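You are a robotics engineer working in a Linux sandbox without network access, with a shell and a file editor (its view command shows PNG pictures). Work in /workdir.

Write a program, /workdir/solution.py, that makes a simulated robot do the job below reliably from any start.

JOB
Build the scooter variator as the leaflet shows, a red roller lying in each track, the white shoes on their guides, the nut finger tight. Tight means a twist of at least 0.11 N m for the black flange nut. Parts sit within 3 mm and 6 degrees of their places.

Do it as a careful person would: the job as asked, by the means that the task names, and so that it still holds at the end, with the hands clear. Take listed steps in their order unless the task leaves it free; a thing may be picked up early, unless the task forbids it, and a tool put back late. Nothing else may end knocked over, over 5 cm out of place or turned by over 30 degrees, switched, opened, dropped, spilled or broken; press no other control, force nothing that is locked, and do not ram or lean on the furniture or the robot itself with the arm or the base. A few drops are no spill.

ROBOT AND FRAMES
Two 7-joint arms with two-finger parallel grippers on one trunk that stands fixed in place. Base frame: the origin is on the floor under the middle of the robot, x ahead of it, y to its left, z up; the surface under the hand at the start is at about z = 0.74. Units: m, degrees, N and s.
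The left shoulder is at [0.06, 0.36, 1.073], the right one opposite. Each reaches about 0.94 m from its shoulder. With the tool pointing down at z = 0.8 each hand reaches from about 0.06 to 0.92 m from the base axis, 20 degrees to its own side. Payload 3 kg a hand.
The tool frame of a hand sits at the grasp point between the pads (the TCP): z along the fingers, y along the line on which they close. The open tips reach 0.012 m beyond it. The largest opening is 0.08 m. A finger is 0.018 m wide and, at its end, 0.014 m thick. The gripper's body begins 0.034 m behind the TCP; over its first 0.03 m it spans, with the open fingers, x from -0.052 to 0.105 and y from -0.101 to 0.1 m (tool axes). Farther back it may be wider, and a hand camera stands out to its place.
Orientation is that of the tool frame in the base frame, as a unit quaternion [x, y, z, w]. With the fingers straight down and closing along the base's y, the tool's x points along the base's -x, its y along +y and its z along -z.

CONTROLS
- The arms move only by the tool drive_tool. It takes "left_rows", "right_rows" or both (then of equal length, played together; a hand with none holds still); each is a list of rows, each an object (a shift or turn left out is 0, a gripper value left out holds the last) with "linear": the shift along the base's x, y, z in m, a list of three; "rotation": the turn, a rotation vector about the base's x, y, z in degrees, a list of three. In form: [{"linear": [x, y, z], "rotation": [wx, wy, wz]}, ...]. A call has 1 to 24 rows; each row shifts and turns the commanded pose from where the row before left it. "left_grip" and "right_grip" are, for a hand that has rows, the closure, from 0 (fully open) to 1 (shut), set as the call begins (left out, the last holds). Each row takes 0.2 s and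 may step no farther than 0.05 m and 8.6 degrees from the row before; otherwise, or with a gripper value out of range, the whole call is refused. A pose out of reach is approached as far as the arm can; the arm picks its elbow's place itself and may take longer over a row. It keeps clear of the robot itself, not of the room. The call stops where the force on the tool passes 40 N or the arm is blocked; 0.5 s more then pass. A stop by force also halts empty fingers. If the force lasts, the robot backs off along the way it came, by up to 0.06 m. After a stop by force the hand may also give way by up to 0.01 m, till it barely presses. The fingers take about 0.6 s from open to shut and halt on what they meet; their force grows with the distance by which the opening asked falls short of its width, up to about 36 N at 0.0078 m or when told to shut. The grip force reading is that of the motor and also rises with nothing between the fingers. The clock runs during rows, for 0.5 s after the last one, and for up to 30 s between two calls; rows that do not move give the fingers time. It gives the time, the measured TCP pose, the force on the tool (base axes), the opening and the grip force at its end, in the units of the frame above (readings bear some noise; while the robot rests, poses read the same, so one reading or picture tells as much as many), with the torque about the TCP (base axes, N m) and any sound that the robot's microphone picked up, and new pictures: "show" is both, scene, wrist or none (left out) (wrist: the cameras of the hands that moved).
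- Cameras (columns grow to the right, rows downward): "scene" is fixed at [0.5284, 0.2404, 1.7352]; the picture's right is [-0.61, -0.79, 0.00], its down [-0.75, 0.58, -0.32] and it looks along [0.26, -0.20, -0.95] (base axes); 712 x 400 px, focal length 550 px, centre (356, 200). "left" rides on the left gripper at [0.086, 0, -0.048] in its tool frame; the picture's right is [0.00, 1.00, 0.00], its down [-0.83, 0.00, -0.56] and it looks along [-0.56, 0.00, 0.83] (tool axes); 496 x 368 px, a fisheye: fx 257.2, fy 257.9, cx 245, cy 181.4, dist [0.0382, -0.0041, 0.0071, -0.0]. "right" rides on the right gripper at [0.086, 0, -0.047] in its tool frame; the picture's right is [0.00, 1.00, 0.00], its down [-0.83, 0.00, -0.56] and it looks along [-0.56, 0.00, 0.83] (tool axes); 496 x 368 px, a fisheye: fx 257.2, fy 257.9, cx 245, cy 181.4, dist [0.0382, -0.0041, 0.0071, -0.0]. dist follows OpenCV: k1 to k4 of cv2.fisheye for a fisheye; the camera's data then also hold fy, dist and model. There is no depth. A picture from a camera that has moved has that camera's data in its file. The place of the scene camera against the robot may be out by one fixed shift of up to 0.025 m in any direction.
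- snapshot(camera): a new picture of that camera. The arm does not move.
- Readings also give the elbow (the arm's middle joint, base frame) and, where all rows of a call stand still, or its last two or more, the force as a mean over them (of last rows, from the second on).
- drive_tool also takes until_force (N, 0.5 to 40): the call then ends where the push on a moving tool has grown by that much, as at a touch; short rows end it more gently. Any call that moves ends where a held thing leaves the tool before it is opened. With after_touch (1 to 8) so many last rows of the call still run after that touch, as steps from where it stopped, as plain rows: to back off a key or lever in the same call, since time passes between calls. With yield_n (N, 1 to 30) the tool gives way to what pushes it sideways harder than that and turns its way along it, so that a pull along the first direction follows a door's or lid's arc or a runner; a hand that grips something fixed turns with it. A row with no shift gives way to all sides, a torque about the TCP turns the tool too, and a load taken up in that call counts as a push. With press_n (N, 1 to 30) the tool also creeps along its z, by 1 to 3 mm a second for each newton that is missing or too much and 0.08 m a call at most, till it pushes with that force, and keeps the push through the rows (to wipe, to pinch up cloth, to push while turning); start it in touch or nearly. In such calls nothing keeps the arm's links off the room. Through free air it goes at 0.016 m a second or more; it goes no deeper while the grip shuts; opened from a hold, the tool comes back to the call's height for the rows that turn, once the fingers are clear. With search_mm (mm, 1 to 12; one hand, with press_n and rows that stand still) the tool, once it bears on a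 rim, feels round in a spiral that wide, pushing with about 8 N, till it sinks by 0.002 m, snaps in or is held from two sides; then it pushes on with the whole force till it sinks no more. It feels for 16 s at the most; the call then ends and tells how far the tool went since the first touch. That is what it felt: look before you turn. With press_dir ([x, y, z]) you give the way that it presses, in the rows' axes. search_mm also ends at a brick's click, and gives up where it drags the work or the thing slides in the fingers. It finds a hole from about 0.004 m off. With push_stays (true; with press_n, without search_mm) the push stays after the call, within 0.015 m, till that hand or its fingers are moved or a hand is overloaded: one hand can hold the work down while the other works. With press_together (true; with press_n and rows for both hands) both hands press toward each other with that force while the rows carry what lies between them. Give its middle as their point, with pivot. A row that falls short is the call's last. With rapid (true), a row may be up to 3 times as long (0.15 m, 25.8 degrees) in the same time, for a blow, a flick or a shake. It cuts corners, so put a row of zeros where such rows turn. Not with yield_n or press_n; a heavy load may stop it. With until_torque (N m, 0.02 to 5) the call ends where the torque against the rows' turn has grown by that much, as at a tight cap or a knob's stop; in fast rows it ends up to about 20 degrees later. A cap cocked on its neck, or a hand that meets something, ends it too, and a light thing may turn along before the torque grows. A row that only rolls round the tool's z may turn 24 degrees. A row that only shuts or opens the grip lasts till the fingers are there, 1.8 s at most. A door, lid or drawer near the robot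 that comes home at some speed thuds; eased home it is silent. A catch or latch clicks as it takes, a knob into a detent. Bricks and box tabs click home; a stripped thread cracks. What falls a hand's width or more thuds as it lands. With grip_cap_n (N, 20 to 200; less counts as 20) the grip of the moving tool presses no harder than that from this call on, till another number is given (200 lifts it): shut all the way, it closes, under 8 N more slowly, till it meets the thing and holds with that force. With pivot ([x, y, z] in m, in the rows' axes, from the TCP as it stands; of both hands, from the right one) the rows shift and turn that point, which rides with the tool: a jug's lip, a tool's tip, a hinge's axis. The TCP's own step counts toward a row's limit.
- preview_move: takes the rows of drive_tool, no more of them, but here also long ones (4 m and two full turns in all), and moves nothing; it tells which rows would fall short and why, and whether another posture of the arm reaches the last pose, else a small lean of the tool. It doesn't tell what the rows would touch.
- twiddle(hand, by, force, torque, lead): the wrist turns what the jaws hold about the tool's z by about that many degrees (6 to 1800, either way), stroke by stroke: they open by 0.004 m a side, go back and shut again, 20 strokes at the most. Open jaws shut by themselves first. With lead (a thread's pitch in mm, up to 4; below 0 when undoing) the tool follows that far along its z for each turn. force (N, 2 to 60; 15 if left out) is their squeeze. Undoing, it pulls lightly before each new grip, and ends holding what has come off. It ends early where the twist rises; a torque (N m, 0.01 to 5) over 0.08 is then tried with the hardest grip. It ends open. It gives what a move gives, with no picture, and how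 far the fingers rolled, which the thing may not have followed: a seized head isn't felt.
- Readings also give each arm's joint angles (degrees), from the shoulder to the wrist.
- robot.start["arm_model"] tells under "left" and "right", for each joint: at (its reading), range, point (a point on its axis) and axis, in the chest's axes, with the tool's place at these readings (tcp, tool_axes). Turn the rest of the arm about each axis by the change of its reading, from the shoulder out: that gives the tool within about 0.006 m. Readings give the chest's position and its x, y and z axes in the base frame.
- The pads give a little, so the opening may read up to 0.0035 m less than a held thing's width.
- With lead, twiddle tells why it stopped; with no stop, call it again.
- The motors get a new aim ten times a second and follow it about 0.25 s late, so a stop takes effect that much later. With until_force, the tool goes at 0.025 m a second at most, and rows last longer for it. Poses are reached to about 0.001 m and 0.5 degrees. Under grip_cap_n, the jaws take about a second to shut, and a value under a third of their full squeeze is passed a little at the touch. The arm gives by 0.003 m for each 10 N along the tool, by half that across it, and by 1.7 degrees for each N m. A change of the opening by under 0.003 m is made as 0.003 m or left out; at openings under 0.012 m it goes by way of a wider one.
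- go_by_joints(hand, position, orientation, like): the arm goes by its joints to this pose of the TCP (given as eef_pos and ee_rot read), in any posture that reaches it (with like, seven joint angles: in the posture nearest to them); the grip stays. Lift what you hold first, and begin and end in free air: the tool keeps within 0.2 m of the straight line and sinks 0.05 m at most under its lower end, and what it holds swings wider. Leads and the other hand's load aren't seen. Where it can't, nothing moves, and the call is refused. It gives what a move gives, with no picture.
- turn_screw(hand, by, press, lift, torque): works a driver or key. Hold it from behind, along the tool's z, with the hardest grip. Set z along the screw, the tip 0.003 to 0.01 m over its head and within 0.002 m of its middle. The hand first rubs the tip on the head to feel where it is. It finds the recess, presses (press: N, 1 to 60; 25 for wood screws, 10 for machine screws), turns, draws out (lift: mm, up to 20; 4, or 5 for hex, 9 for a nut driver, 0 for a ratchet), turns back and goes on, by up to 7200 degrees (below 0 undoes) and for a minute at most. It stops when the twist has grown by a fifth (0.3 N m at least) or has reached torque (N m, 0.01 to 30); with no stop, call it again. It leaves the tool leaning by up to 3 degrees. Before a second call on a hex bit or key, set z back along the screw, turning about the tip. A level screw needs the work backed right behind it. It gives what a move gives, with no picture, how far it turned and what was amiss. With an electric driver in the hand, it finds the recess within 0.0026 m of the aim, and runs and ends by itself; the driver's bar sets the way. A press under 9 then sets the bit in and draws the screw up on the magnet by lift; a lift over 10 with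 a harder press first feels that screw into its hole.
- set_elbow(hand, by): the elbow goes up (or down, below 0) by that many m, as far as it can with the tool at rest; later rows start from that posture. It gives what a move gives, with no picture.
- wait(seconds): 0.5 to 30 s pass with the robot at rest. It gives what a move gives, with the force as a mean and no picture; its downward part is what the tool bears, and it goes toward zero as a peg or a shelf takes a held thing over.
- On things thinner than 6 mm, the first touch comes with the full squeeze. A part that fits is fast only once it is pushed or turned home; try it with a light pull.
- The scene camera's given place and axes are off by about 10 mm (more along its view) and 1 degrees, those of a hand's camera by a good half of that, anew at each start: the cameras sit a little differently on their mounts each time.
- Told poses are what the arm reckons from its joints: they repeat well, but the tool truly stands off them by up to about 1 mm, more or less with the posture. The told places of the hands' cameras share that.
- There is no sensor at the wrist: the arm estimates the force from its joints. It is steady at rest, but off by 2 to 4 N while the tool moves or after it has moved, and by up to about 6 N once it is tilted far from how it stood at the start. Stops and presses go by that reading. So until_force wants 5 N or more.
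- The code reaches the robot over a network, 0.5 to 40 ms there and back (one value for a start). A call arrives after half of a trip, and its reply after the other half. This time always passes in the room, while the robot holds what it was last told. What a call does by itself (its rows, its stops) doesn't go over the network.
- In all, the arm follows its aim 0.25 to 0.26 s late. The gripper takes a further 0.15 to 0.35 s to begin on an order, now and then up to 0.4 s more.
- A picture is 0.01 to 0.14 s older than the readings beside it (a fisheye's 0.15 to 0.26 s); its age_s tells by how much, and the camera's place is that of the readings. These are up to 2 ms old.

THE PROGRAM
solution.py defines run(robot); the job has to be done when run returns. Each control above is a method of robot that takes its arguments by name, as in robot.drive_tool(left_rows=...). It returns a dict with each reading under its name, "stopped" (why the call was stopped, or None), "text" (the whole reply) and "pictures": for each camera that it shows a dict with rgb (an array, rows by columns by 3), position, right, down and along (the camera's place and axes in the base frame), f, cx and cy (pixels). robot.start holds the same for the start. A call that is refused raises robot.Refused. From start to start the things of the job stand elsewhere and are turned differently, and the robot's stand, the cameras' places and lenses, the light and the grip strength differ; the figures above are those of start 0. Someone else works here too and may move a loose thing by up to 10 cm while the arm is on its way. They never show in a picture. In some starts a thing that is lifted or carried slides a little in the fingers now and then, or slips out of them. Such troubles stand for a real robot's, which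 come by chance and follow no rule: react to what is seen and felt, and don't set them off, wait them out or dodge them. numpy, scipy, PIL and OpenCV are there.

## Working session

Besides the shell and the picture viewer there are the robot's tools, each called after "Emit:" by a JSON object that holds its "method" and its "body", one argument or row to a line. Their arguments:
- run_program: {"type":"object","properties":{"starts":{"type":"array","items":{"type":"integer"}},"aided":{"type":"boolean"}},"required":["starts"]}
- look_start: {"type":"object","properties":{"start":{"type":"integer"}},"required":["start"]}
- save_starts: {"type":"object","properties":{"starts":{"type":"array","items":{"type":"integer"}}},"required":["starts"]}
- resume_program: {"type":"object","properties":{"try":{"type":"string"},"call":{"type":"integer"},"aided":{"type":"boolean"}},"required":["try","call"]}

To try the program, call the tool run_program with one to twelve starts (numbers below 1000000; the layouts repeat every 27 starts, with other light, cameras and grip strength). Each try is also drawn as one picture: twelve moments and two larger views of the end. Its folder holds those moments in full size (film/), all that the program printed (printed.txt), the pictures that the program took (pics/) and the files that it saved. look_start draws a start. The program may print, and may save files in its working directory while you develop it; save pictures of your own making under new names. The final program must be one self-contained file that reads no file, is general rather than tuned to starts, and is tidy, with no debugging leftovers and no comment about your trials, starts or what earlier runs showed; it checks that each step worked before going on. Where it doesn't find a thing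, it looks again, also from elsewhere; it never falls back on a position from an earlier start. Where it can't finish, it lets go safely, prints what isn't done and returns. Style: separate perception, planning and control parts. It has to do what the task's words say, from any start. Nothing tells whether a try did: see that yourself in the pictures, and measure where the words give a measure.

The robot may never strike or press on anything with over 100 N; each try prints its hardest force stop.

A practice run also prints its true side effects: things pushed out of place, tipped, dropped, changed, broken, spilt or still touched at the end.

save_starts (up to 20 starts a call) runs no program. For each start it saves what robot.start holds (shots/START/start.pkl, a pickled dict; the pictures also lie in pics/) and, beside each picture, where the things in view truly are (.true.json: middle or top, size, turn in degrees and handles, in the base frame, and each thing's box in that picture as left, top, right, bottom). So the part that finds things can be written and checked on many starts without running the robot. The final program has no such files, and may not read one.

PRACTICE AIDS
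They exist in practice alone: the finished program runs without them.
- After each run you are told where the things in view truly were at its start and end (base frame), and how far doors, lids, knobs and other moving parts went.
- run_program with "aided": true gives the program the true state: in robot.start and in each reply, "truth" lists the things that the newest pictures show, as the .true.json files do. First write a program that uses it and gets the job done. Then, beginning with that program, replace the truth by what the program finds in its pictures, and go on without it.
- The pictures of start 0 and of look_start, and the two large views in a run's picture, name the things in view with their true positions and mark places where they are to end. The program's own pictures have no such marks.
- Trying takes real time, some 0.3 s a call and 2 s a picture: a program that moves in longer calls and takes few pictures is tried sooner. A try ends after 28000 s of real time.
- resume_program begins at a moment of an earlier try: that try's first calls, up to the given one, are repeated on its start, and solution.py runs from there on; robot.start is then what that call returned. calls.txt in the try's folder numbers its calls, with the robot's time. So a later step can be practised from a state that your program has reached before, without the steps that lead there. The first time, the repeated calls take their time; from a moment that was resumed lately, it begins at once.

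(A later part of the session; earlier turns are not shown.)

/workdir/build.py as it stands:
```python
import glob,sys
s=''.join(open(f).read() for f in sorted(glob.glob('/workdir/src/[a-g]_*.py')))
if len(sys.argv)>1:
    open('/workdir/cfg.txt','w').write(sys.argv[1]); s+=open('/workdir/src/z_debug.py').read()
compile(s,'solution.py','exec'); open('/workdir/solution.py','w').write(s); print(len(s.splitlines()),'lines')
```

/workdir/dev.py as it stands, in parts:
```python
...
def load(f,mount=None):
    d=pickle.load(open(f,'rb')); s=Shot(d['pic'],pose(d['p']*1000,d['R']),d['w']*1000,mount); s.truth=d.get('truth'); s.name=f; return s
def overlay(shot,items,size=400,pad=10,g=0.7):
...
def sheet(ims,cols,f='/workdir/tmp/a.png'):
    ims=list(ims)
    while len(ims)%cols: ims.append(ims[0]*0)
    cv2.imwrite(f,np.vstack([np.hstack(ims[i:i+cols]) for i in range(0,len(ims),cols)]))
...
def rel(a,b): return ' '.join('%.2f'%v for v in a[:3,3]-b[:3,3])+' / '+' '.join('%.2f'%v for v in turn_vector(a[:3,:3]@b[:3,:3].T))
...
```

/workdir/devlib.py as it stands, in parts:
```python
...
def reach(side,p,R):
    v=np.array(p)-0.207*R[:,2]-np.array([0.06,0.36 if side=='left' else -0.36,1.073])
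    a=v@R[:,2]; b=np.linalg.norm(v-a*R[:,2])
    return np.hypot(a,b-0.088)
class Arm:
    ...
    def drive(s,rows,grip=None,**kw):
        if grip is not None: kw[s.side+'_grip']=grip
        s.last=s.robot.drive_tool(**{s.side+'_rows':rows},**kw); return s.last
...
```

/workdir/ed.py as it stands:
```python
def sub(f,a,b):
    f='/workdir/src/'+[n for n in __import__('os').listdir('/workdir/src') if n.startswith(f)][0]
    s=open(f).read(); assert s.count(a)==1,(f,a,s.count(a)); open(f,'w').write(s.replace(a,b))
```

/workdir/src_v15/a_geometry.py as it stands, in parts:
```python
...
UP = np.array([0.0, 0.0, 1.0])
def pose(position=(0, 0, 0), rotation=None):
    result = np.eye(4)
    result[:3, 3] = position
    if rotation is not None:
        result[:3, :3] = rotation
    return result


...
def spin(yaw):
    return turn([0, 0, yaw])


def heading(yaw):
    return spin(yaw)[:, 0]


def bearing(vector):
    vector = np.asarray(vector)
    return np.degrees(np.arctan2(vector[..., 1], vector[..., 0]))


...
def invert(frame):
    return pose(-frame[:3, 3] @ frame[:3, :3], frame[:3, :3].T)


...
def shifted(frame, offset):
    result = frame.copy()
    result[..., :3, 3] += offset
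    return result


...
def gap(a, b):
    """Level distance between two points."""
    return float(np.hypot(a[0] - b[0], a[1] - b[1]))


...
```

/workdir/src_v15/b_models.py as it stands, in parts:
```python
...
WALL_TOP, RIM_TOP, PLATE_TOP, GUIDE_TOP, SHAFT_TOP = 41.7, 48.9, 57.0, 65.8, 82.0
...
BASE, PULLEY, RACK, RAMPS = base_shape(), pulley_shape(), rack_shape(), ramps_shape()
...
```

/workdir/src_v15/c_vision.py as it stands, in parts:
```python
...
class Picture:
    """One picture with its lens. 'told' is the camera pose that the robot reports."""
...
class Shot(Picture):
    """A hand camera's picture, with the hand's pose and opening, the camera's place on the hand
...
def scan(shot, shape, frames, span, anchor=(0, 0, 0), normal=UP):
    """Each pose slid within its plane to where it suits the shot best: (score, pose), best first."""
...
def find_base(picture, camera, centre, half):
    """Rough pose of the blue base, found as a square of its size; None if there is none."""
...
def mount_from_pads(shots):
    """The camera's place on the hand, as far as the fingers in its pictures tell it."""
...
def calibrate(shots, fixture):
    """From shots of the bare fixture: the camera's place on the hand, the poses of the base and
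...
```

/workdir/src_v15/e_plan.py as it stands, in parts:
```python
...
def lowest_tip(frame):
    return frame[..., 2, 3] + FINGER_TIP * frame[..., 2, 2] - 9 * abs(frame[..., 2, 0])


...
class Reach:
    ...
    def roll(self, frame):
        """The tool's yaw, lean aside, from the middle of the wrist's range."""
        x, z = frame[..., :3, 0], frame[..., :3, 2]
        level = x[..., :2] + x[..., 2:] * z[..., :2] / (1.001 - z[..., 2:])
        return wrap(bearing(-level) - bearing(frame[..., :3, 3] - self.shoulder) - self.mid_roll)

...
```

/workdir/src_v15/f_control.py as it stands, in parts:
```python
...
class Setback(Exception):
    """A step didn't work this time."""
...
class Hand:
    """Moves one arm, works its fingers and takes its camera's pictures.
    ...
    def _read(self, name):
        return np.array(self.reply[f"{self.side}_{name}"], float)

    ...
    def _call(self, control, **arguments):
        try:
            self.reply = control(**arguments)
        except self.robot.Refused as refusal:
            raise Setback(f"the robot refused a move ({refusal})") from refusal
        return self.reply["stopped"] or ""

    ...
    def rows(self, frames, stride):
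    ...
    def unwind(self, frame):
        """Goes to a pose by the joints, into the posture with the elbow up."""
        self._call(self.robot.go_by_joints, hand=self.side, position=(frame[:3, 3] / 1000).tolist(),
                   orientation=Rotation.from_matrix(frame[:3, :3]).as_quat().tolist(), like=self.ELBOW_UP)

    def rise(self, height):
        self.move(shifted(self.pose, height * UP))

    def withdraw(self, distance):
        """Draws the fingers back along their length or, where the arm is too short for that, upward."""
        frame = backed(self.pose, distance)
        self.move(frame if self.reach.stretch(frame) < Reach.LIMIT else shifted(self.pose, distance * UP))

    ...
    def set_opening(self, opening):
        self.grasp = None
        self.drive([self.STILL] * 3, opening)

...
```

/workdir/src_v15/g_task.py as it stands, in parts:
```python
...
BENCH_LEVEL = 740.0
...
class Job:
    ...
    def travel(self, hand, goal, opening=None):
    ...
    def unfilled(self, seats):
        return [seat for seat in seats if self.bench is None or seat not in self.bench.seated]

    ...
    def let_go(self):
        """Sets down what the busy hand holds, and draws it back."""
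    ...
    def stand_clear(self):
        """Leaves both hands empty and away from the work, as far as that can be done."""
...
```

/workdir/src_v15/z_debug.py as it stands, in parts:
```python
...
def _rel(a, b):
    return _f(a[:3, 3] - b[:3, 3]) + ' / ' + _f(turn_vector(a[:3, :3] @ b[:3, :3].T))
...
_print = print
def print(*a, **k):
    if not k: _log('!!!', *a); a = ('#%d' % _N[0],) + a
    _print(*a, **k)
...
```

Emit:
{"method": "run_program", "body": {
  "starts": [20,21,22,23,24,25,26]
}}

```text
start 20: the program ran to its end; ended at 901 s after 397 calls; force stops 0; side effects: none; picture: runs/065_start20/film.png
truly, at the start (base frame, m): pulley sleeve middle [0.648, 0.016, 0.761], turned -126.0 degrees; ramp plate middle [0.885, -0.112, 0.747], turned -116.0 degrees; red roller weight middle [0.755, 0.38, 0.757], turned -90.0 degrees; red roller weight middle [0.755, 0.33, 0.757], turned -90.0 degrees; red roller weight middle [0.755, 0.28, 0.757], turned -90.0 degrees; red roller weight middle [0.855, 0.38, 0.757], turned -90.0 degrees; red roller weight middle [0.851, 0.33, 0.757], turned -90.0 degrees; red roller weight middle [0.855, 0.28, 0.757], turned -90.0 degrees; white guide shoe middle [0.795, -0.172, 0.749], turned -28.0 degrees; white guide shoe middle [0.693, -0.24, 0.749], turned 30.0 degrees; white guide shoe middle [0.796, -0.301, 0.749], turned -27.0 degrees; black flange nut middle [0.865, -0.267, 0.746], turned -68.0 degrees
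truly, at the end (base frame, m): ramp plate middle [0.785, 0.06, 0.801], turned 29.0 degrees; white guide shoe middle [0.765, 0.026, 0.799], turned -121.0 degrees; white guide shoe middle [0.825, 0.06, 0.799], turned -1.0 degrees; white guide shoe middle [0.766, 0.095, 0.799], turned 120.0 degrees; black flange nut middle [0.785, 0.06, 0.815], turned 61.0 degrees; black damper rubber middle [0.685, -0.492, 0.754], turned -90.0 degrees; black damper rubber middle [0.685, -0.577, 0.754], turned -90.0 degrees; black damper rubber middle [0.81, -0.492, 0.754], turned -90.0 degrees; black damper rubber middle [0.81, -0.577, 0.754], turned -90.0 degrees
The variator is built and its nut is tight.

start 21: the program ran to its end; ended at 868 s after 385 calls; force stops 0; side effects: none; picture: runs/065_start21/film.png
truly, at the start (base frame, m): pulley sleeve middle [0.701, -0.113, 0.761], turned -91.0 degrees; ramp plate middle [0.843, -0.078, 0.747], turned -84.0 degrees; red roller weight middle [0.755, 0.38, 0.757], turned -90.0 degrees; red roller weight middle [0.755, 0.33, 0.757], turned -90.0 degrees; red roller weight middle [0.755, 0.28, 0.757], turned -90.0 degrees; red roller weight middle [0.855, 0.38, 0.757], turned -90.0 degrees; red roller weight middle [0.855, 0.33, 0.757], turned -90.0 degrees; red roller weight middle [0.855, 0.28, 0.757], turned -90.0 degrees; white guide shoe middle [0.827, -0.17, 0.749], turned 2.0 degrees; white guide shoe middle [0.675, -0.212, 0.749], turned -34.0 degrees; white guide shoe middle [0.679, -0.265, 0.749], turned 9.0 degrees; black flange nut middle [0.883, -0.233, 0.746], turned -129.0 degrees
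truly, at the end (base frame, m): ramp plate middle [0.785, 0.06, 0.801], turned 29.0 degrees; red roller weight middle [0.762, 0.047, 0.778], turned 30.0 degrees; white guide shoe middle [0.766, 0.095, 0.799], turned 120.0 degrees; white guide shoe middle [0.825, 0.06, 0.799], turned -1.0 degrees; white guide shoe middle [0.765, 0.026, 0.799], turned -120.0 degrees; black flange nut middle [0.785, 0.06, 0.815], turned -4.0 degrees; black damper rubber middle [0.685, -0.492, 0.754], turned -90.0 degrees; black damper rubber middle [0.685, -0.577, 0.754], turned -90.0 degrees; black damper rubber middle [0.81, -0.492, 0.754], turned -90.0 degrees; black damper rubber middle [0.81, -0.577, 0.754], turned -90.0 degrees
Setback: the pulley can't be made out.
The variator is built and its nut is tight.

start 22: the program ran to its end; ended at 880 s after 387 calls; force stops 0; side effects: none; picture: runs/065_start22/film.png
truly, at the start (base frame, m): pulley sleeve middle [0.697, -0.036, 0.761], turned -107.0 degrees; ramp plate middle [0.908, -0.127, 0.747], turned -96.0 degrees; red roller weight middle [0.748, 0.398, 0.758], turned -88.0 degrees; red roller weight middle [0.755, 0.33, 0.757], turned -90.0 degrees; red roller weight middle [0.755, 0.28, 0.757], turned -90.0 degrees; red roller weight middle [0.855, 0.38, 0.757], turned -90.0 degrees; red roller weight middle [0.855, 0.33, 0.757], turned -90.0 degrees; red roller weight middle [0.855, 0.28, 0.757], turned -90.0 degrees; white guide shoe middle [0.76, -0.108, 0.749], turned -17.0 degrees; white guide shoe middle [0.825, -0.129, 0.749], turned -37.0 degrees; white guide shoe middle [0.761, -0.228, 0.749], turned 10.0 degrees; black flange nut middle [0.709, -0.247, 0.746], turned -130.0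 degrees
truly, at the end (base frame, m): ramp plate middle [0.785, 0.06, 0.801], turned 30.0 degrees; white guide shoe middle [0.825, 0.06, 0.799], turned 0.0 degrees; white guide shoe middle [0.766, 0.094, 0.799], turned 120.0 degrees; white guide shoe middle [0.764, 0.025, 0.799], turned -120.0 degrees; black flange nut middle [0.785, 0.06, 0.815], turned -121.0 degrees; black damper rubber middle [0.685, -0.492, 0.754], turned -90.0 degrees; black damper rubber middle [0.685, -0.577, 0.754], turned -90.0 degrees; black damper rubber middle [0.81, -0.492, 0.754], turned -90.0 degrees; black damper rubber middle [0.81, -0.577, 0.754], turned -90.0 degrees
The variator is built and its nut is tight.

start 23: the program ran to its end; ended at 848 s after 376 calls; force stops 0; side effects: none; picture: runs/065_start23/film.png
truly, at the start (base frame, m): pulley sleeve middle [0.68, -0.119, 0.761], turned -125.0 degrees; ramp plate middle [0.844, -0.11, 0.747], turned -96.0 degrees; red roller weight middle [0.755, 0.38, 0.757], turned -90.0 degrees; red roller weight middle [0.755, 0.33, 0.757], turned -90.0 degrees; red roller weight middle [0.755, 0.28, 0.757], turned -90.0 degrees; red roller weight middle [0.855, 0.38, 0.757], turned -90.0 degrees; red roller weight middle [0.855, 0.33, 0.757], turned -90.0 degrees; red roller weight middle [0.853, 0.28, 0.757], turned -90.0 degrees; white guide shoe middle [0.684, -0.036, 0.749], turned 31.0 degrees; white guide shoe middle [0.749, -0.163, 0.749], turned -32.0 degrees; white guide shoe middle [0.807, -0.189, 0.749], turned -3.0 degrees; black flange nut middle [0.825, -0.307, 0.746], turned -122.0 degrees
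truly, at the end (base frame, m): ramp plate middle [0.785, 0.06, 0.801], turned 29.0 degrees; red roller weight middle [0.762, 0.047, 0.778], turned 30.0 degrees; white guide shoe middle [0.825, 0.06, 0.799], turned 0.0 degrees; white guide shoe middle [0.765, 0.026, 0.799], turned -120.0 degrees; white guide shoe middle [0.766, 0.095, 0.799], turned 120.0 degrees; black flange nut middle [0.785, 0.06, 0.815], turned -115.0 degrees; black damper rubber middle [0.685, -0.492, 0.754], turned -90.0 degrees; black damper rubber middle [0.685, -0.577, 0.754], turned -90.0 degrees; black damper rubber middle [0.81, -0.492, 0.754], turned -90.0 degrees; black damper rubber middle [0.81, -0.577, 0.754], turned -90.0 degrees
The variator is built and its nut is tight.

start 24: the program ran to its end; ended at 884 s after 413 calls; force stops 0; side effects: none; picture: runs/065_start24/film.png
truly, at the start (base frame, m): pulley sleeve middle [0.629, -0.018, 0.761], turned -96.0 degrees; ramp plate middle [0.866, -0.118, 0.747], turned -92.0 degrees; red roller weight middle [0.755, 0.38, 0.757], turned -90.0 degrees; red roller weight middle [0.755, 0.33, 0.757], turned -90.0 degrees; red roller weight middle [0.755, 0.28, 0.757], turned -90.0 degrees; red roller weight middle [0.855, 0.38, 0.757], turned -90.0 degrees; red roller weight middle [0.855, 0.33, 0.757], turned -90.0 degrees; red roller weight middle [0.855, 0.28, 0.757], turned -90.0 degrees; white guide shoe middle [0.651, -0.066, 0.749], turned -3.0 degrees; white guide shoe middle [0.674, -0.15, 0.749], turned -39.0 degrees; white guide shoe middle [0.717, -0.154, 0.749], turned 19.0 degrees; black flange nut middle [0.831, -0.249, 0.746], turned -128.0 degrees; black damper rubber middle [0.685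, -0.492, 0.754], turned -90.0 degrees; black damper rubber middle [0.81, -0.492, 0.754], turned -90.0 degrees
truly, at the end (base frame, m): ramp plate middle [0.785, 0.06, 0.801], turned 30.0 degrees; white guide shoe middle [0.825, 0.06, 0.799], turned 0.0 degrees; white guide shoe middle [0.765, 0.094, 0.799], turned 120.0 degrees; white guide shoe middle [0.765, 0.025, 0.799], turned -120.0 degrees; black flange nut middle [0.785, 0.06, 0.815], turned 66.0 degrees; black damper rubber middle [0.685, -0.492, 0.754], turned -90.0 degrees; black damper rubber middle [0.685, -0.577, 0.754], turned -90.0 degrees; black damper rubber middle [0.81, -0.492, 0.754], turned -90.0 degrees; leaflet middle [1.064, 0.018, 0.873], turned -96.0 degrees; black damper rubber middle [0.81, -0.577, 0.754], turned -90.0 degrees
Setback: the left hand fell short of its aim.
Setback: the left hand fell short of its aim.
Setback: the left hand fell short of its aim.
Setback: the left hand fell short of its aim.
Setback: the left hand fell short of its aim.
Setback: the left hand fell short of its aim.
Setback: the left hand fell short of its aim.
Setback: the left hand fell short of its aim.
Setback: the left hand fell short of its aim.
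Setback: the left hand fell short of its aim.
Setback: the left hand fell short of its aim.
Giving up, as the nut step keeps going wrong. Not done: nut (0 of 1 not in place), tightening the nut.
Setback: the left hand fell short of its aim.
Setback: the left hand fell short of its aim.

start 25: the program ran to its end; ended at 847 s after 372 calls; force stops 0; side effects: none; picture: runs/065_start25/film.png
truly, at the start (base frame, m): pulley sleeve middle [0.659, 0.003, 0.761], turned -84.0 degrees; ramp plate middle [0.876, -0.152, 0.747], turned -92.0 degrees; red roller weight middle [0.754, 0.38, 0.757], turned -90.0 degrees; red roller weight middle [0.755, 0.33, 0.757], turned -90.0 degrees; red roller weight middle [0.755, 0.28, 0.757], turned -90.0 degrees; red roller weight middle [0.856, 0.38, 0.757], turned -90.0 degrees; red roller weight middle [0.855, 0.33, 0.757], turned -90.0 degrees; red roller weight middle [0.855, 0.28, 0.757], turned -90.0 degrees; white guide shoe middle [0.68, -0.063, 0.749], turned 11.0 degrees; white guide shoe middle [0.628, -0.215, 0.749], turned 1.0 degrees; white guide shoe middle [0.681, -0.276, 0.749], turned 5.0 degrees; black flange nut middle [0.918, -0.266, 0.746], turned -112.0 degrees
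truly, at the end (base frame, m): ramp plate middle [0.785, 0.06, 0.801], turned 29.0 degrees; white guide shoe middle [0.825, 0.06, 0.799], turned 0.0 degrees; white guide shoe middle [0.766, 0.095, 0.799], turned 120.0 degrees; white guide shoe middle [0.765, 0.026, 0.799], turned -121.0 degrees; black flange nut middle [0.785, 0.06, 0.815], turned 61.0 degrees; black damper rubber middle [0.685, -0.492, 0.754], turned -90.0 degrees; black damper rubber middle [0.685, -0.577, 0.754], turned -90.0 degrees; black damper rubber middle [0.81, -0.492, 0.754], turned -90.0 degrees; black damper rubber middle [0.81, -0.577, 0.754], turned -90.0 degrees
The variator is built and its nut is tight.

start 26: the program ran to its end; ended at 890 s after 402 calls; force stops 0; side effects: none; picture: runs/065_start26/film.png
truly, at the start (base frame, m): pulley sleeve middle [0.701, -0.07, 0.761], turned -57.0 degrees; ramp plate middle [0.84, -0.158, 0.747], turned -97.0 degrees; red roller weight middle [0.762, 0.38, 0.757], turned -90.0 degrees; red roller weight middle [0.755, 0.33, 0.757], turned -90.0 degrees; red roller weight middle [0.755, 0.28, 0.757], turned -90.0 degrees; red roller weight middle [0.855, 0.38, 0.757], turned -90.0 degrees; red roller weight middle [0.86, 0.33, 0.757], turned -90.0 degrees; red roller weight middle [0.855, 0.28, 0.757], turned -90.0 degrees; white guide shoe middle [0.643, -0.118, 0.749], turned 17.0 degrees; white guide shoe middle [0.753, -0.09, 0.749], turned -36.0 degrees; white guide shoe middle [0.823, -0.24, 0.749], turned -21.0 degrees; black flange nut middle [0.834, -0.296, 0.746], turned -106.0 degrees
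truly, at the end (base frame, m): ramp plate middle [0.785, 0.06, 0.801], turned 30.0 degrees; white guide shoe middle [0.825, 0.06, 0.799], turned -1.0 degrees; white guide shoe middle [0.766, 0.095, 0.799], turned 120.0 degrees; white guide shoe middle [0.765, 0.026, 0.799], turned -121.0 degrees; black flange nut middle [0.785, 0.06, 0.815], turned 57.0 degrees; black damper rubber middle [0.685, -0.492, 0.754], turned -90.0 degrees; black damper rubber middle [0.685, -0.577, 0.754], turned -90.0 degrees; black damper rubber middle [0.81, -0.492, 0.754], turned -90.0 degrees; black damper rubber middle [0.81, -0.577, 0.754], turned -90.0 degrees
Setback: the ramp plate slipped out of the fingers.
The variator is built and its nut is tight.
```

```bash
cd /workdir; ls runs/065_start24 | head; tail -42 runs/065_start24/calls.txt | cut -c1-260; ls runs/065_start24/pics | tail -5
```

```text
calls.txt
film
film.png
pics
printed.txt
solution.py
372 851.5 s drive_tool
373 852.4 s drive_tool
374 853.1 s drive_tool
375 853.9 s drive_tool
376 854.6 s drive_tool
377 855.7 s drive_tool
378 856.5 s drive_tool
379 857.2 s drive_tool
380 858.1 s drive_tool
381 858.9 s drive_tool
382 859.8 s drive_tool
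383 860.5 s drive_tool
384 861.6 s drive_tool
385 862.3 s drive_tool
386 863.0 s drive_tool
387 863.7 s drive_tool
388 864.8 s drive_tool
389 865.5 s drive_tool
390 866.2 s drive_tool
391 866.9 s drive_tool
392 868.0 s drive_tool
393 868.7 s drive_tool
394 869.4 s drive_tool
395 870.1 s drive_tool
396 871.2 s drive_tool
397 872.0 s drive_tool
398 872.7 s drive_tool
399 873.4 s drive_tool
400 874.5 s drive_tool
401 875.2 s drive_tool
402 875.9 s drive_tool
403 876.6 s drive_tool
404 877.7 s drive_tool
405 878.4 s drive_tool
406 879.1 s drive_tool
407 879.8 s drive_tool
408 880.5 s drive_tool
409 881.2 s drive_tool
410 881.9 s drive_tool
411 882.6 s drive_tool
412 883.3 s drive_tool
413 884.0 s drive_tool
386_left.png
388_left.json
388_left.png
402_left.json
402_left.png
```

View /workdir/runs/065_start24/film.png

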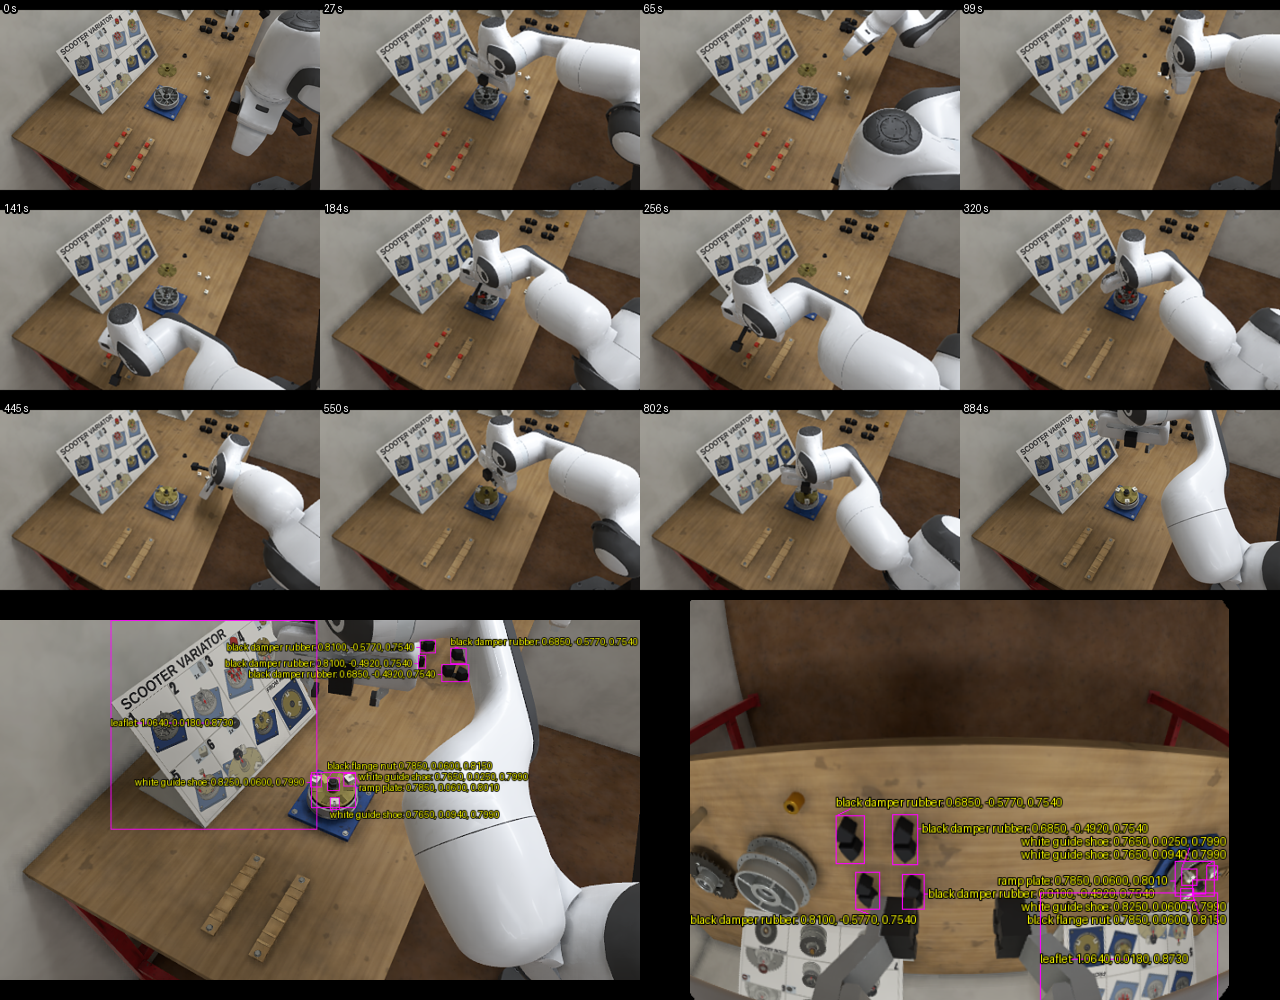

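```bash
cd /workdir; sed -n 335,368p runs/065_start24/calls.txt | tr '\n' ';'; cat > solution.py <<'E'
import numpy as np
def run(robot):
    s=robot.start
    for k in ('left_eef_pos','left_ee_rot','left_joint angles','left_elbow','left_force','left_gripper_width','stopped'): print(k,s.get(k))
    print([ (j['range']) for j in s['arm_model']['left']['joints']] if 'arm_model' in s and isinstance(s['arm_model']['left'],dict) and 'joints' in s['arm_model']['left'] else '')
    print(s.get('text','')[-600:])
E
python - <<'E'
import json,glob
for f in sorted(glob.glob('/workdir/runs/065_start24/pics/*_left.json'))[-6:]:
    d=json.load(open(f)); print(f[-14:],[round(v,3) for v in d['position']],[round(v,2) for v in d['along']])
E
```

```text
335 616.1 s drive_tool;336 618.0 s drive_tool;337 618.7 s drive_tool;338 624.3 s drive_tool;339 628.6 s drive_tool;340 629.3 s drive_tool;341 630.7 s drive_tool;342 631.4 s drive_tool;343 632.4 s drive_tool;344 633.3 s drive_tool;345 634.6 s drive_tool;346 697.0 s twiddle;347 756.5 s twiddle;348 802.0 s twiddle;349 830.4 s twiddle;350 831.7 s drive_tool;351 832.9 s drive_tool;352 834.4 s drive_tool;353 835.1 s drive_tool;354 837.0 s drive_tool;355 837.7 s drive_tool;356 838.4 s drive_tool;357 839.1 s drive_tool;358 839.8 s drive_tool;359 840.5 s drive_tool;360 841.6 s drive_tool;361 842.5 s drive_tool;362 843.3 s drive_tool;363 844.0 s drive_tool;364 844.7 s drive_tool;365 845.8 s drive_tool;366 846.5 s drive_tool;367 847.5 s drive_tool;368 848.2 s drive_tool;/375_left.json [0.735, -0.169, 0.909] [-0.49, 0.28, -0.83]
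/378_left.json [0.736, -0.172, 0.846] [-0.49, 0.29, -0.83]
/383_left.json [0.733, -0.173, 0.804] [-0.47, 0.3, -0.83]
/386_left.json [0.7, 0.06, 0.907] [0.56, -0.0, -0.83]
/388_left.json [0.7, 0.061, 0.892] [0.56, -0.0, -0.83]
/402_left.json [0.811, -0.021, 0.92] [-0.17, 0.54, -0.83]
```

Emit:
{"method": "resume_program", "body": {
  "try": "065_start24",
  "call": 362
}}

```text
start 24: the program ran to its end; ended at 843 s after 0 calls; force stops 0; side effects: none; picture: runs/066_start24/film.png
truly, at the start (base frame, m): pulley sleeve middle [0.629, -0.018, 0.761], turned -96.0 degrees; ramp plate middle [0.866, -0.118, 0.747], turned -92.0 degrees; red roller weight middle [0.755, 0.38, 0.757], turned -90.0 degrees; red roller weight middle [0.755, 0.33, 0.757], turned -90.0 degrees; red roller weight middle [0.755, 0.28, 0.757], turned -90.0 degrees; red roller weight middle [0.855, 0.38, 0.757], turned -90.0 degrees; red roller weight middle [0.855, 0.33, 0.757], turned -90.0 degrees; red roller weight middle [0.855, 0.28, 0.757], turned -90.0 degrees; white guide shoe middle [0.651, -0.066, 0.749], turned -3.0 degrees; white guide shoe middle [0.674, -0.15, 0.749], turned -39.0 degrees; white guide shoe middle [0.717, -0.154, 0.749], turned 19.0 degrees; black flange nut middle [0.831, -0.249, 0.746], turned -128.0 degrees; black damper rubber middle [0.685, -0.492, 0.754], turned -90.0 degrees; black damper rubber middle [0.81, -0.492, 0.754], turned -90.0 degrees
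truly, at the end (base frame, m): pulley sleeve middle [0.785, 0.06, 0.773], turned -126.0 degrees; ramp plate middle [0.785, 0.06, 0.801], turned 30.0 degrees; red roller weight middle [0.807, 0.073, 0.778], turned -150.0 degrees; red roller weight middle [0.763, 0.074, 0.778], turned -30.0 degrees; red roller weight middle [0.786, 0.086, 0.778], turned -90.0 degrees; red roller weight middle [0.807, 0.047, 0.778], turned -30.0 degrees; red roller weight middle [0.785, 0.034, 0.778], turned -90.0 degrees; red roller weight middle [0.762, 0.047, 0.778], turned 30.0 degrees; white guide shoe middle [0.825, 0.06, 0.799], turned 0.0 degrees; white guide shoe middle [0.765, 0.094, 0.799], turned 120.0 degrees; white guide shoe middle [0.765, 0.025, 0.799], turned -120.0 degrees; black flange nut middle [0.785, 0.06, 0.815], turned 66.0 degrees; leaflet middle [1.064, 0.018, 0.873], turned -96.0 degrees; black damper rubber middle [0.685, -0.492, 0.754], turned -90.0 degrees; black damper rubber middle [0.685, -0.577, 0.754], turned -90.0 degrees; black damper rubber middle [0.81, -0.492, 0.754], turned -90.0 degrees
left_eef_pos [0.7837, 0.0619, 0.9016]
left_ee_rot [0.807, -0.59, 0.001, -0.001]
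left_joint angles [-8.6, 86.8, 90.2, 52.0, -87.7, 92.1, -208.9]
left_elbow [0.384, 0.326, 1.0911]
left_force [1.8, 1.2, 0.1]
left_gripper_width 0.0801
stopped None

of reach, approached as far as the arm can: row 1 (row 1: joint 7 at its end (1 is at the shoulder); short by 0.003 m and 5.0 degrees)
right_eef_pos: [0.5001, -0.4194, 1.0028]
right_ee_rot: [0.0, 1.0, 0.002, 0.001]
right_force: [1.5, 1.9, 2.2]
right_moment: [-0.08, 0.07, 0.0]
right_gripper_width: 0.0286
right_gripper_force: 0.2
right_joint angles: [-19.0, -12.8, 11.1, 143.5, 3.7, 49.1, -10.5]
right_elbow: [0.0739, -0.348, 1.399]
left joints allow a turn about the tool's z of: [0.0, -320.0]
chest position: [-0.0001, -0.0001, 1.073]
chest axes: [[1.0, 0.0, 0.0], [0.0, 1.0, 0.0], [0.0, 0.0, 1.0]]
```

```bash
cd /workdir; python - <<'E'
from ed import sub
sub('f','''        self.grasp = self.held = self.held_width = None

''','''        self.grasp = self.held = self.held_width = None
        self.fell_short = False

''')
sub('f','''        """Whether the upper arm has rolled so far that it may run into its stop."""
        return abs(self._read("joint angles")[2]) > (145 if self.grasp else 110)
''','''        """Whether the upper arm or the wrist has rolled so far that it may run, or has run, into its stop."""
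        upper_arm, wrist = abs(self._read("joint angles")[2]), abs(self.reach.roll(self.pose))
        return self.fell_short or upper_arm > (145 if self.grasp else 110) or wrist > 160
''')
sub('f','''        if short > 8:
            raise Setback''','''        if short > 8:
            self.fell_short = True
            raise Setback''')
sub('f','''    def unwind(self, frame):
        """Goes to a pose by the joints, into the posture with the elbow up."""
        self._call(self.robot.go_by_joints, hand=self.side, position=(frame[:3, 3] / 1000).tolist(),
                   orientation=Rotation.from_matrix(frame[:3, :3]).as_quat().tolist(), like=self.ELBOW_UP)
''','''    def unwind(self, frame, level):
        """Climbs to about a level, and from there goes to a pose by the joints, into the posture with the elbow up."""
        self.drive(self.rows([shifted(self.pose, max(0, level - self.pose[2, 3]) * UP)], 20))
        if self.pose[2, 3] < level - 50:
            raise Setback(f"the {self.side} hand doesn't get up into free air")
        self._call(self.robot.go_by_joints, hand=self.side, position=(frame[:3, 3] / 1000).tolist(),
                   orientation=Rotation.from_matrix(frame[:3, :3]).as_quat().tolist(), like=self.ELBOW_UP)
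        self.fell_short = False
''')
sub('g','''            hand.rise(max(0, BENCH_LEVEL + 220 - hand.pose[2, 3]))
            hand.unwind(goal)
''','''            hand.unwind(goal, BENCH_LEVEL + 220)
''')
sub('g','''        hand.set_opening(min(max(hand.opening + 6, 24), Hand.SPAN))
        hand.withdraw(30)
''','''        hand.set_opening(min(max(hand.opening + 6, 24), Hand.SPAN))
        if lowest_tip(hand.pose) < self.bench.level + SHAFT_TOP + 20:
            hand.withdraw(30)
''')
E
grep -n "stand_clear" -A9 src/g_task.py | head -14; grep -n "def calibrate" -A12 src/g_task.py | head -3; cat hook10.py | head -20; cat dev.py devlib.py | head -60; ls runs/065_start21/pics | head -30 | tr '\n' ' '
```

```text
467:    def stand_clear(self):
468-        """Leaves both hands empty and away from the work, as far as that can be done."""
469-        actions = [self.let_go] if self.busy.opening < Hand.SPAN - 5 else []
470-        for action in actions + [functools.partial(self.park, hand) for hand in (self.busy, self.fitter, self.helper)]:
471-            try:
472-                action()
473-            except SETBACKS as setback:
474-                print(f"Setback: {setback}.")
475-
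476-    def run(self):
--
488:            self.stand_clear()
489-
490-
82:    def calibrate(self, hand, fixture, views):
83-        self.make_way_for(hand)
84-        shots = []
def hook(job):
    job.prepare(); hand = job.fitter; fx = job.bench.fixture
    def stray():
        s = [p for p in job.bench.parts if p.stray]
        _print('stray', *[_f(apply(invert(fx), p.middle)) + ' axis ' + ' '.join('%.2f' % a for a in p.pose[:3, 2] * np.sign(p.pose[2, 2])) for p in s], 'seated', len(job.bench.seated))
        return s and s[0]
    for opening, tips0, radius in _CFG['modes']:
        p = stray()
        if not p: break
        loc = apply(invert(fx), p.middle); yaw = min(TRACKS, key=lambda y: abs(wrap(y - bearing(loc)))); r, t = fx[:3, :3] @ heading(yaw), fx[:3, :3] @ heading(yaw + 90)
        c = fx[:3, 3] + radius * r + t * (t @ (p.middle - fx[:3, 3])) + (tips0 + 12) * UP
        f = min([tool(c, bearing(r) + k) for k in (0, 180)], key=lambda f: hand.reach.cost(f))
        job.travel(hand, shifted(f, 45 * UP), opening); f = job.fixture_in(job.look(hand)) @ invert(fx) @ f
        hand.hold_at(shifted(f, 30 * UP)); hand.feel(shifted(f, 5 * UP), 9); hand.hold_at(shifted(f, 5 * UP)); hand.feel(f, 9, 2.5); hand.look()
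        tips = lambda: hand.pose[2, 3] - fx[2, 3] - 12
        z0 = tips()
        hand.drive([Hand.STILL] * 4, 0); w = hand.opening; z1 = tips(); hand.look(); hand.feel(shifted(hand.pose, 25 * UP), 15); hand.look()
        _print('down %.1f shut %.1f w %.1f lifted w %.1f' % (z0, z1, w, hand.opening))
        if hand.opening > 5: raise SystemExit
        hand.rise(45); job.bench.compare(job.review(STEPS[1]), job.reference, ROLLER)
import glob,pickle,json,time
exec(''.join(open(f).read() for f in sorted(glob.glob('/workdir/src/[a-g]_*.py'))))
np.set_printoptions(precision=2,suppress=True,linewidth=170)
def load(f,mount=None):
    d=pickle.load(open(f,'rb')); s=Shot(d['pic'],pose(d['p']*1000,d['R']),d['w']*1000,mount); s.truth=d.get('truth'); s.name=f; return s
def overlay(shot,items,size=400,pad=10,g=0.7):
    tr=[shot.trace(sh,invert(shot.camera)@fr)[1] for sh,fr in items]; uv=np.vstack(tr)
    if not len(uv): return np.zeros((size,size,3),np.uint8)
    c=(uv.min(0)+uv.max(0))/2; half=(uv.max(0)-uv.min(0)).max()/2+pad; k=size/2/half
    M=np.array([[-k,0,size/2+k*c[0]],[0,-k,size/2+k*c[1]]])
    im=cv2.warpAffine(np.ascontiguousarray(shot.rgb[:,:,::-1]),M,(size,size),flags=cv2.INTER_CUBIC); im=(255*(im/255.)**g).astype(np.uint8)
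    for t,col in zip(tr,itertools.cycle([(0,255,0),(255,0,255),(0,255,255),(255,255,0)])):
        for p in t: cv2.circle(im,tuple(int(round(a)) for a in M@[*p,1]),1,col,-1)
    return im
def sheet(ims,cols,f='/workdir/tmp/a.png'):
    ims=list(ims)
    while len(ims)%cols: ims.append(ims[0]*0)
    cv2.imwrite(f,np.vstack([np.hstack(ims[i:i+cols]) for i in range(0,len(ims),cols)]))
KN={k.name:k for k in KINDS}; FIX=fixture_shape(0)
def shot(run,n):
    f=glob.glob(f'/workdir/runs/{run:03d}_*/s{n:03d}.pkl')[0] if isinstance(run,int) else f'/workdir/runs/{run}/s{n:03d}.pkl'
    d=pickle.load(open(f,'rb')); s=Shot(d['pic'],d['hand'],d['opening'],d['mount'],d['wood']); s.d=d; s.fixture=d['fixture']; s.kind=KN.get(d['kind']); s.held=d['held']
    s.seated=[Seat(KN[a],y) for a,y in d['seated']]
    if s.fixture is not None: s.blockers+=[(FIX,s.fixture)]+[(t.kind.shape,s.fixture@t.pose) for t in s.seated]
    s.blockers+=[(RACK,f) for f in d.get('racks') or []]
    if s.kind: s.blockers.append((s.kind.shape,s.hand@s.held))
    return s
def rel(a,b): return ' '.join('%.2f'%v for v in a[:3,3]-b[:3,3])+' / '+' '.join('%.2f'%v for v in turn_vector(a[:3,:3]@b[:3,:3].T))
def bench_of(f):
    cp=pickle.load(open('/workdir/runs/'+f,'rb')); b=Bench(cp['fixture'],cp.get('base',cp['fixture'])); b.seen,b.wood=cp['seen'],cp['wood']; b.racks=cp['racks']; b.upset={KN[k] for k in cp['upset']}; b.seated=[Seat(KN[a],y) for a,y in cp['seated']]
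    b.parts=[Part(KN[n],*r) for n,*r in cp['parts']]
    ch=np.array([0,0,1073.]); return b,Planner(b,Reach('left',ch),Reach('right',ch))
def hmap(b,without=None,f='/workdir/tmp/a.png'):
    h=np.maximum(*b.heights(without)); im=np.zeros(h.shape+(3,),np.uint8); im[b.seen]=(60,60,60); im[b.wood]=(60,110,150)
    im[h>0]=np.c_[np.clip(100+2*h[h>0],0,255),np.clip(h[h>0],0,255),0*h[h>0]]
    cv2.imwrite(f,cv2.resize(im[::-1,::-1],None,fx=1.5,fy=1.5,interpolation=cv2.INTER_NEAREST))
import numpy as np, pickle, os
from scipy.spatial.transform import Rotation as Rot
DOWN = np.diag([-1.0, 1.0, -1.0])
_log=open('log.txt','a')
def log(*a): print(*a,file=_log,flush=True)
def Rz(a): return Rot.from_euler('z', a, degrees=True).as_matrix()
def orient(yaw, tilt=0, toward=0):
    return Rz(toward) @ Rot.from_euler('y', -tilt, degrees=True).as_matrix() @ Rz(yaw-toward) @ DOWN
def reach(side,p,R):
    v=np.array(p)-0.207*R[:,2]-np.array([0.06,0.36 if side=='left' else -0.36,1.073])
    a=v@R[:,2]; b=np.linalg.norm(v-a*R[:,2])
    return np.hypot(a,b-0.088)
class Arm:
    def __init__(s, robot, side):
        s.robot, s.side, s.last = robot, side, robot.start
        s.o=np.zeros(3)
    @property
    def p(s): return np.array(s.last[s.side+'_eef_pos'])
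    @property
    def R(s): return Rot.from_quat(s.last[s.side+'_ee_rot']).as_matrix()
    @property
    def yaw(s):
        z=s.R[:,2]; ax=np.cross(z,[0,0,-1.]); n=np.linalg.norm(ax)
        U=Rot.from_rotvec(ax/max(n,1e-9)*np.arcsin(min(n,1))).as_matrix()@s.R
000_left.json 000_left.png 000_right.json 000_right.png 000_scene.json 000_scene.png 003_right.json 003_right.png 006_right.json 006_right.png 009_right.json 009_right.png 011_right.json 011_right.png 015_right.json 015_right.png 018_right.json 018_right.png 020_right.json 020_right.png 023_right.json 023_right.png 029_left.json 029_left.png 031_left.json 031_left.png 034_left.json 034_left.png 036_left.json 036_left.png 
```

Emit:
{"method": "save_starts", "body": {
  "starts": [21]
}}

```text
shots/21: start.pkl, pics/000_scene.true.json, pics/000_right.true.json, pics/000_left.true.json
```

```bash
cd /workdir; cat runs/065_start21/pics/003_right.json | head -c 700
```

```text
{"position": [0.635, 0.0457, 0.9073], "right": [-0.1821, 0.9804, 0.0744], "down": [0.6879, 0.073, 0.7222], "along": [0.7026, 0.1827, -0.6878], "f": 257.2, "cx": 245.0, "cy": 181.4, "fy": 257.9, "dist": [0.0382, -0.0041, 0.0071, -0.0], "model": "fisheye", "age_s": 0.198}
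```

```bash
cd /workdir; cat > t68.py <<'E'
from dev import *
from PIL import Image
st=pickle.load(open('shots/21/start.pkl','rb'))
h0=pose(1000*np.array(st['right_eef_pos']),Rotation.from_quat(st['right_ee_rot']).as_matrix())
m0=invert(h0)@Picture(st['pictures']['right']).told
ims=[]
for name,ns in (('left',(3,6,9,11)),('right',(15,18,20,23))):
    pic=Picture(st['pictures'][name]); rough=find_base(pic,pic.told,np.array([650,0,740.]),450); print(name,rough[:3,3],bearing(rough[:3,0]))
    shots=[]
    for n,o in zip(ns,(80,20,48,80)):
        d=json.load(open(f'runs/065_start21/pics/{n:03d}_right.json')); d['rgb']=np.array(Image.open(f'runs/065_start21/pics/{n:03d}_right.png').convert('RGB'))
        shots.append(Shot(d,Picture(d).told@invert(m0),o))
    mp=mount_from_pads(shots); print(' pads',rel(mp,m0))
    for s in shots: s.mount=mp
    print(' scans',[(round(f[0][0],2),f[0][1][:3,3].round(1)) for f in (scan(s,BASE,[rough],25,(0,0,25)) for s in shots) if f])
    for s in shots: s.mount=m0
    mount,base,pulley,score=calibrate(shots,rough); print(' ',rel(mount,m0),base[:3,3],bearing(base[:3,0]),bearing(pulley[:3,0]),score)
    ims+=[overlay(s,[(BASE,base),(PULLEY,pulley)],320) for s in shots]
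sheet(ims,4)
E
python t68.py
```

```text
left [762.  85. 740.] 0.0
 pads -4.54 4.28 4.65 / 0.06 0.06 0.29
 scans [(0.21, array([790.6,  69.9, 740. ])), (0.23, array([782. ,  69.7, 740. ])), (0.19, array([773.5,  64.1, 740. ])), (0.28, array([779.2,  75.4, 740. ]))]
  -4.45 4.60 4.90 / 0.15 -0.11 0.44 [782.82  67.4  739.13] -0.34215352922442555 -8.887294833320672 0.27954258769750595
right [786.  57. 740.] 0.0
 pads -4.35 3.79 4.28 / -0.07 0.19 0.08
 scans [(0.79, array([785.7,  59.9, 740. ])), (0.78, array([785.5,  61.3, 740. ])), (0.85, array([784.7,  60.3, 740. ])), (0.88, array([784.3,  60. , 740. ]))]
  -4.59 3.61 3.71 / -0.16 0.57 0.00 [784.9   60.15 740.27] -0.027295402922823814 -0.09955110410479807 0.8091967105865479
```

View /workdir/tmp/a.png

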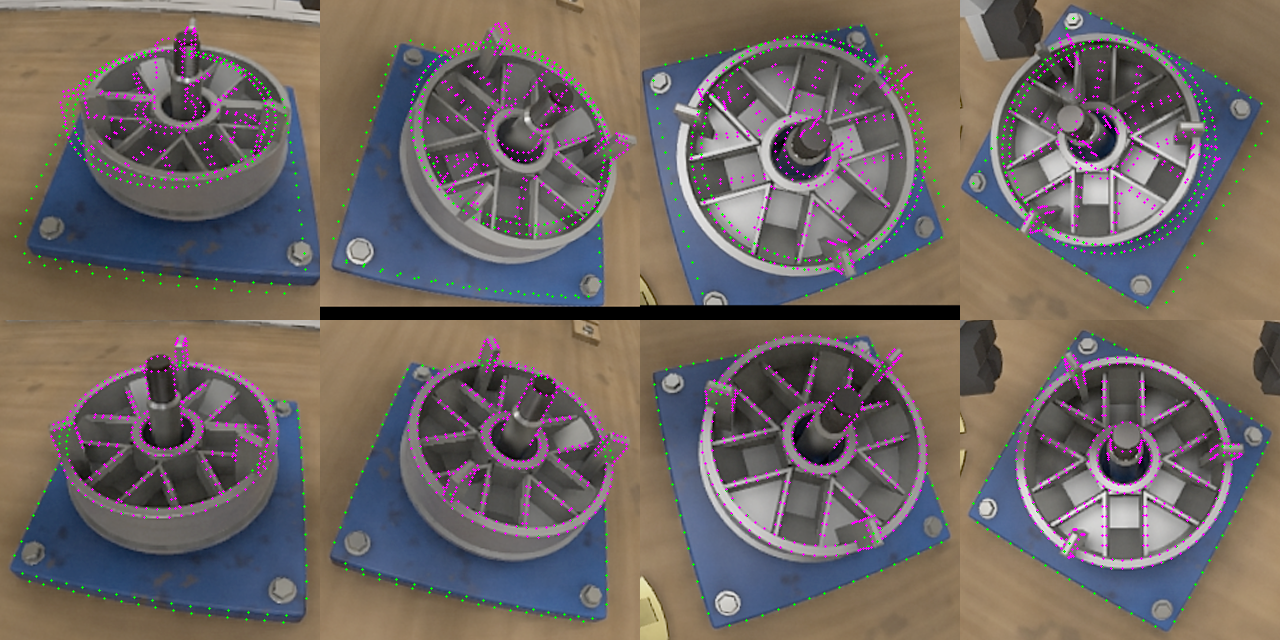

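```bash
cd /workdir; python - <<'E'
from ed import sub
sub('c','''    seen = [found[0][1] for found in (scan(shot, BASE, [fixture], 25, (0, 0, 25)) for shot in shots) if found]
    fixture = pose(np.median([frame[:3, 3] for frame in seen], 0), fixture[:3, :3])
''','''    for span in (80, 25):
        seen = [frame for shot in shots for _, frame in scan(shot, BASE, [fixture], span, (0, 0, 25))]
        fixture = pose(np.median([frame[:3, 3] for frame in seen], 0), fixture[:3, :3])
''')
sub('g','''            left = [f"{seats[0].kind.name} ({len(self.unfilled(seats))} of {len(seats)} not in place)"
                    for seats in self.steps]
            print(f"Giving up, as {setback}. Not done: {', '.join(left)}, tightening the nut.")
''','''            left = [f"fitting the {seats[0].kind.name} ({len(self.unfilled(seats))} of {len(seats)} to go)"
                    for seats in self.steps if self.unfilled(seats)]
            print(f"Giving up, as {setback}. Not done: {', '.join(left + ['making sure that the nut is tight'])}.")
''')
E
time python t68.py
cat > t69.py <<'E'
from dev import *
import sys
# calibration on stored shots with the rough guess thrown off
rng=np.random.default_rng(0)
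for d in sorted(glob.glob('runs/063_*'))+sorted(glob.glob('runs/058_*'))[:4]:
    fs=sorted(glob.glob(d+'/s*.pkl'))[:9]; out=[]
    for grp in (fs[:4],fs[4:]):
        for off in (0,25,40):
            shots=[]
            for f in grp:
                x=pickle.load(open(f,'rb')); shots.append(Shot(x['pic'],x['hand'],x['opening']))
            rough=pose(np.array([785,60,740.])+off*heading(rng.uniform(0,360)),spin(rng.uniform(-3,3)))
            m,b,p,s=calibrate(shots,rough); out.append('%.2f/%.1f'%(s,gap(b[:3,3],(785,60))))
    print(d,*out,flush=True)
E
time python t69.py
```

```text
left [762.  85. 740.] 0.0
 pads -4.54 4.28 4.65 / 0.06 0.06 0.29
 scans [(0.21, array([790.6,  69.9, 740. ])), (0.23, array([782. ,  69.7, 740. ])), (0.19, array([773.5,  64.1, 740. ])), (0.28, array([779.2,  75.4, 740. ]))]
  -4.82 3.88 3.78 / -0.10 0.61 0.12 [784.74  60.03 740.18] -0.11123968011514421 -0.18776856227486452 0.8227221816778183
right [786.  57. 740.] 0.0
 pads -4.35 3.79 4.28 / -0.07 0.19 0.08
 scans [(0.79, array([785.7,  59.9, 740. ])), (0.78, array([785.5,  61.3, 740. ])), (0.85, array([784.7,  60.3, 740. ])), (0.88, array([784.3,  60. , 740. ]))]
  -4.58 3.61 3.71 / -0.16 0.57 0.00 [784.9   60.15 740.27] -0.02600928672342716 -0.09922390347394525 0.8091179430484772
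runs/063_start135 0.77/0.3 0.77/0.3 0.77/0.3 0.83/0.9 0.83/0.9 0.83/0.9
runs/063_start136 0.80/0.2 0.80/0.2 0.80/0.2 0.82/1.0 0.82/1.0 0.82/1.0
runs/063_start137 0.79/0.5 0.79/0.5 0.79/0.5 0.76/0.2 0.76/0.2 0.76/0.2
runs/063_start138 0.78/0.5 0.78/0.5 0.78/0.5 0.83/1.0 0.83/1.0 0.83/1.0
runs/063_start139 0.79/0.1 0.79/0.1 0.79/0.1 0.79/0.4 0.79/0.4 0.79/0.4
runs/063_start140 0.80/0.7 0.80/0.7 0.80/0.7 0.82/0.3 0.82/0.3 0.82/0.3
runs/063_start141 0.81/0.1 0.81/0.1 0.81/0.1 0.82/0.1 0.82/0.1 0.82/0.1
runs/058_start108 0.78/1.1 0.77/1.1 0.77/1.1 0.83/0.7 0.83/0.7 0.83/0.7
runs/058_start109 0.80/0.6 0.80/0.6 0.80/0.6 0.79/0.1 0.79/0.1 0.79/0.1
runs/058_start110 0.79/2.0 0.79/2.0 0.79/2.0 0.80/0.4 0.80/0.4 0.80/0.4
runs/058_start111 0.80/0.2 0.80/0.2 0.80/0.2 0.84/1.3 0.84/1.3 0.84/1.3
real	0m3.884s
user	0m5.862s
sys	0m0.522s

real	1m27.160s
user	2m7.049s
sys	0m8.188s
```

```bash
cd /workdir; ls runs/063_start135/cp* | tail -1; cat > hook11.py <<'E'
def hook(job):
    hand = job.fitter
    _print('roll %.0f wound %s' % (hand.reach.roll(hand.pose), hand.is_wound), hand._read('joint angles'))
    job.let_go()
    for post in job.posts:
        job.travel(hand, post, 80); _print(_rel(hand.pose, post), hand._read('joint angles'))
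    job.stand_clear(); _print(hand.pose[:3, 3], job.helper.pose[:3, 3])
    raise SystemExit
E
python build.py "{'hook':'hook11.py','cp':'$(ls runs/063_start135/cp* | tail -1)'}"
```

```text
runs/063_start135/cp332.pkl
2511 lines
```

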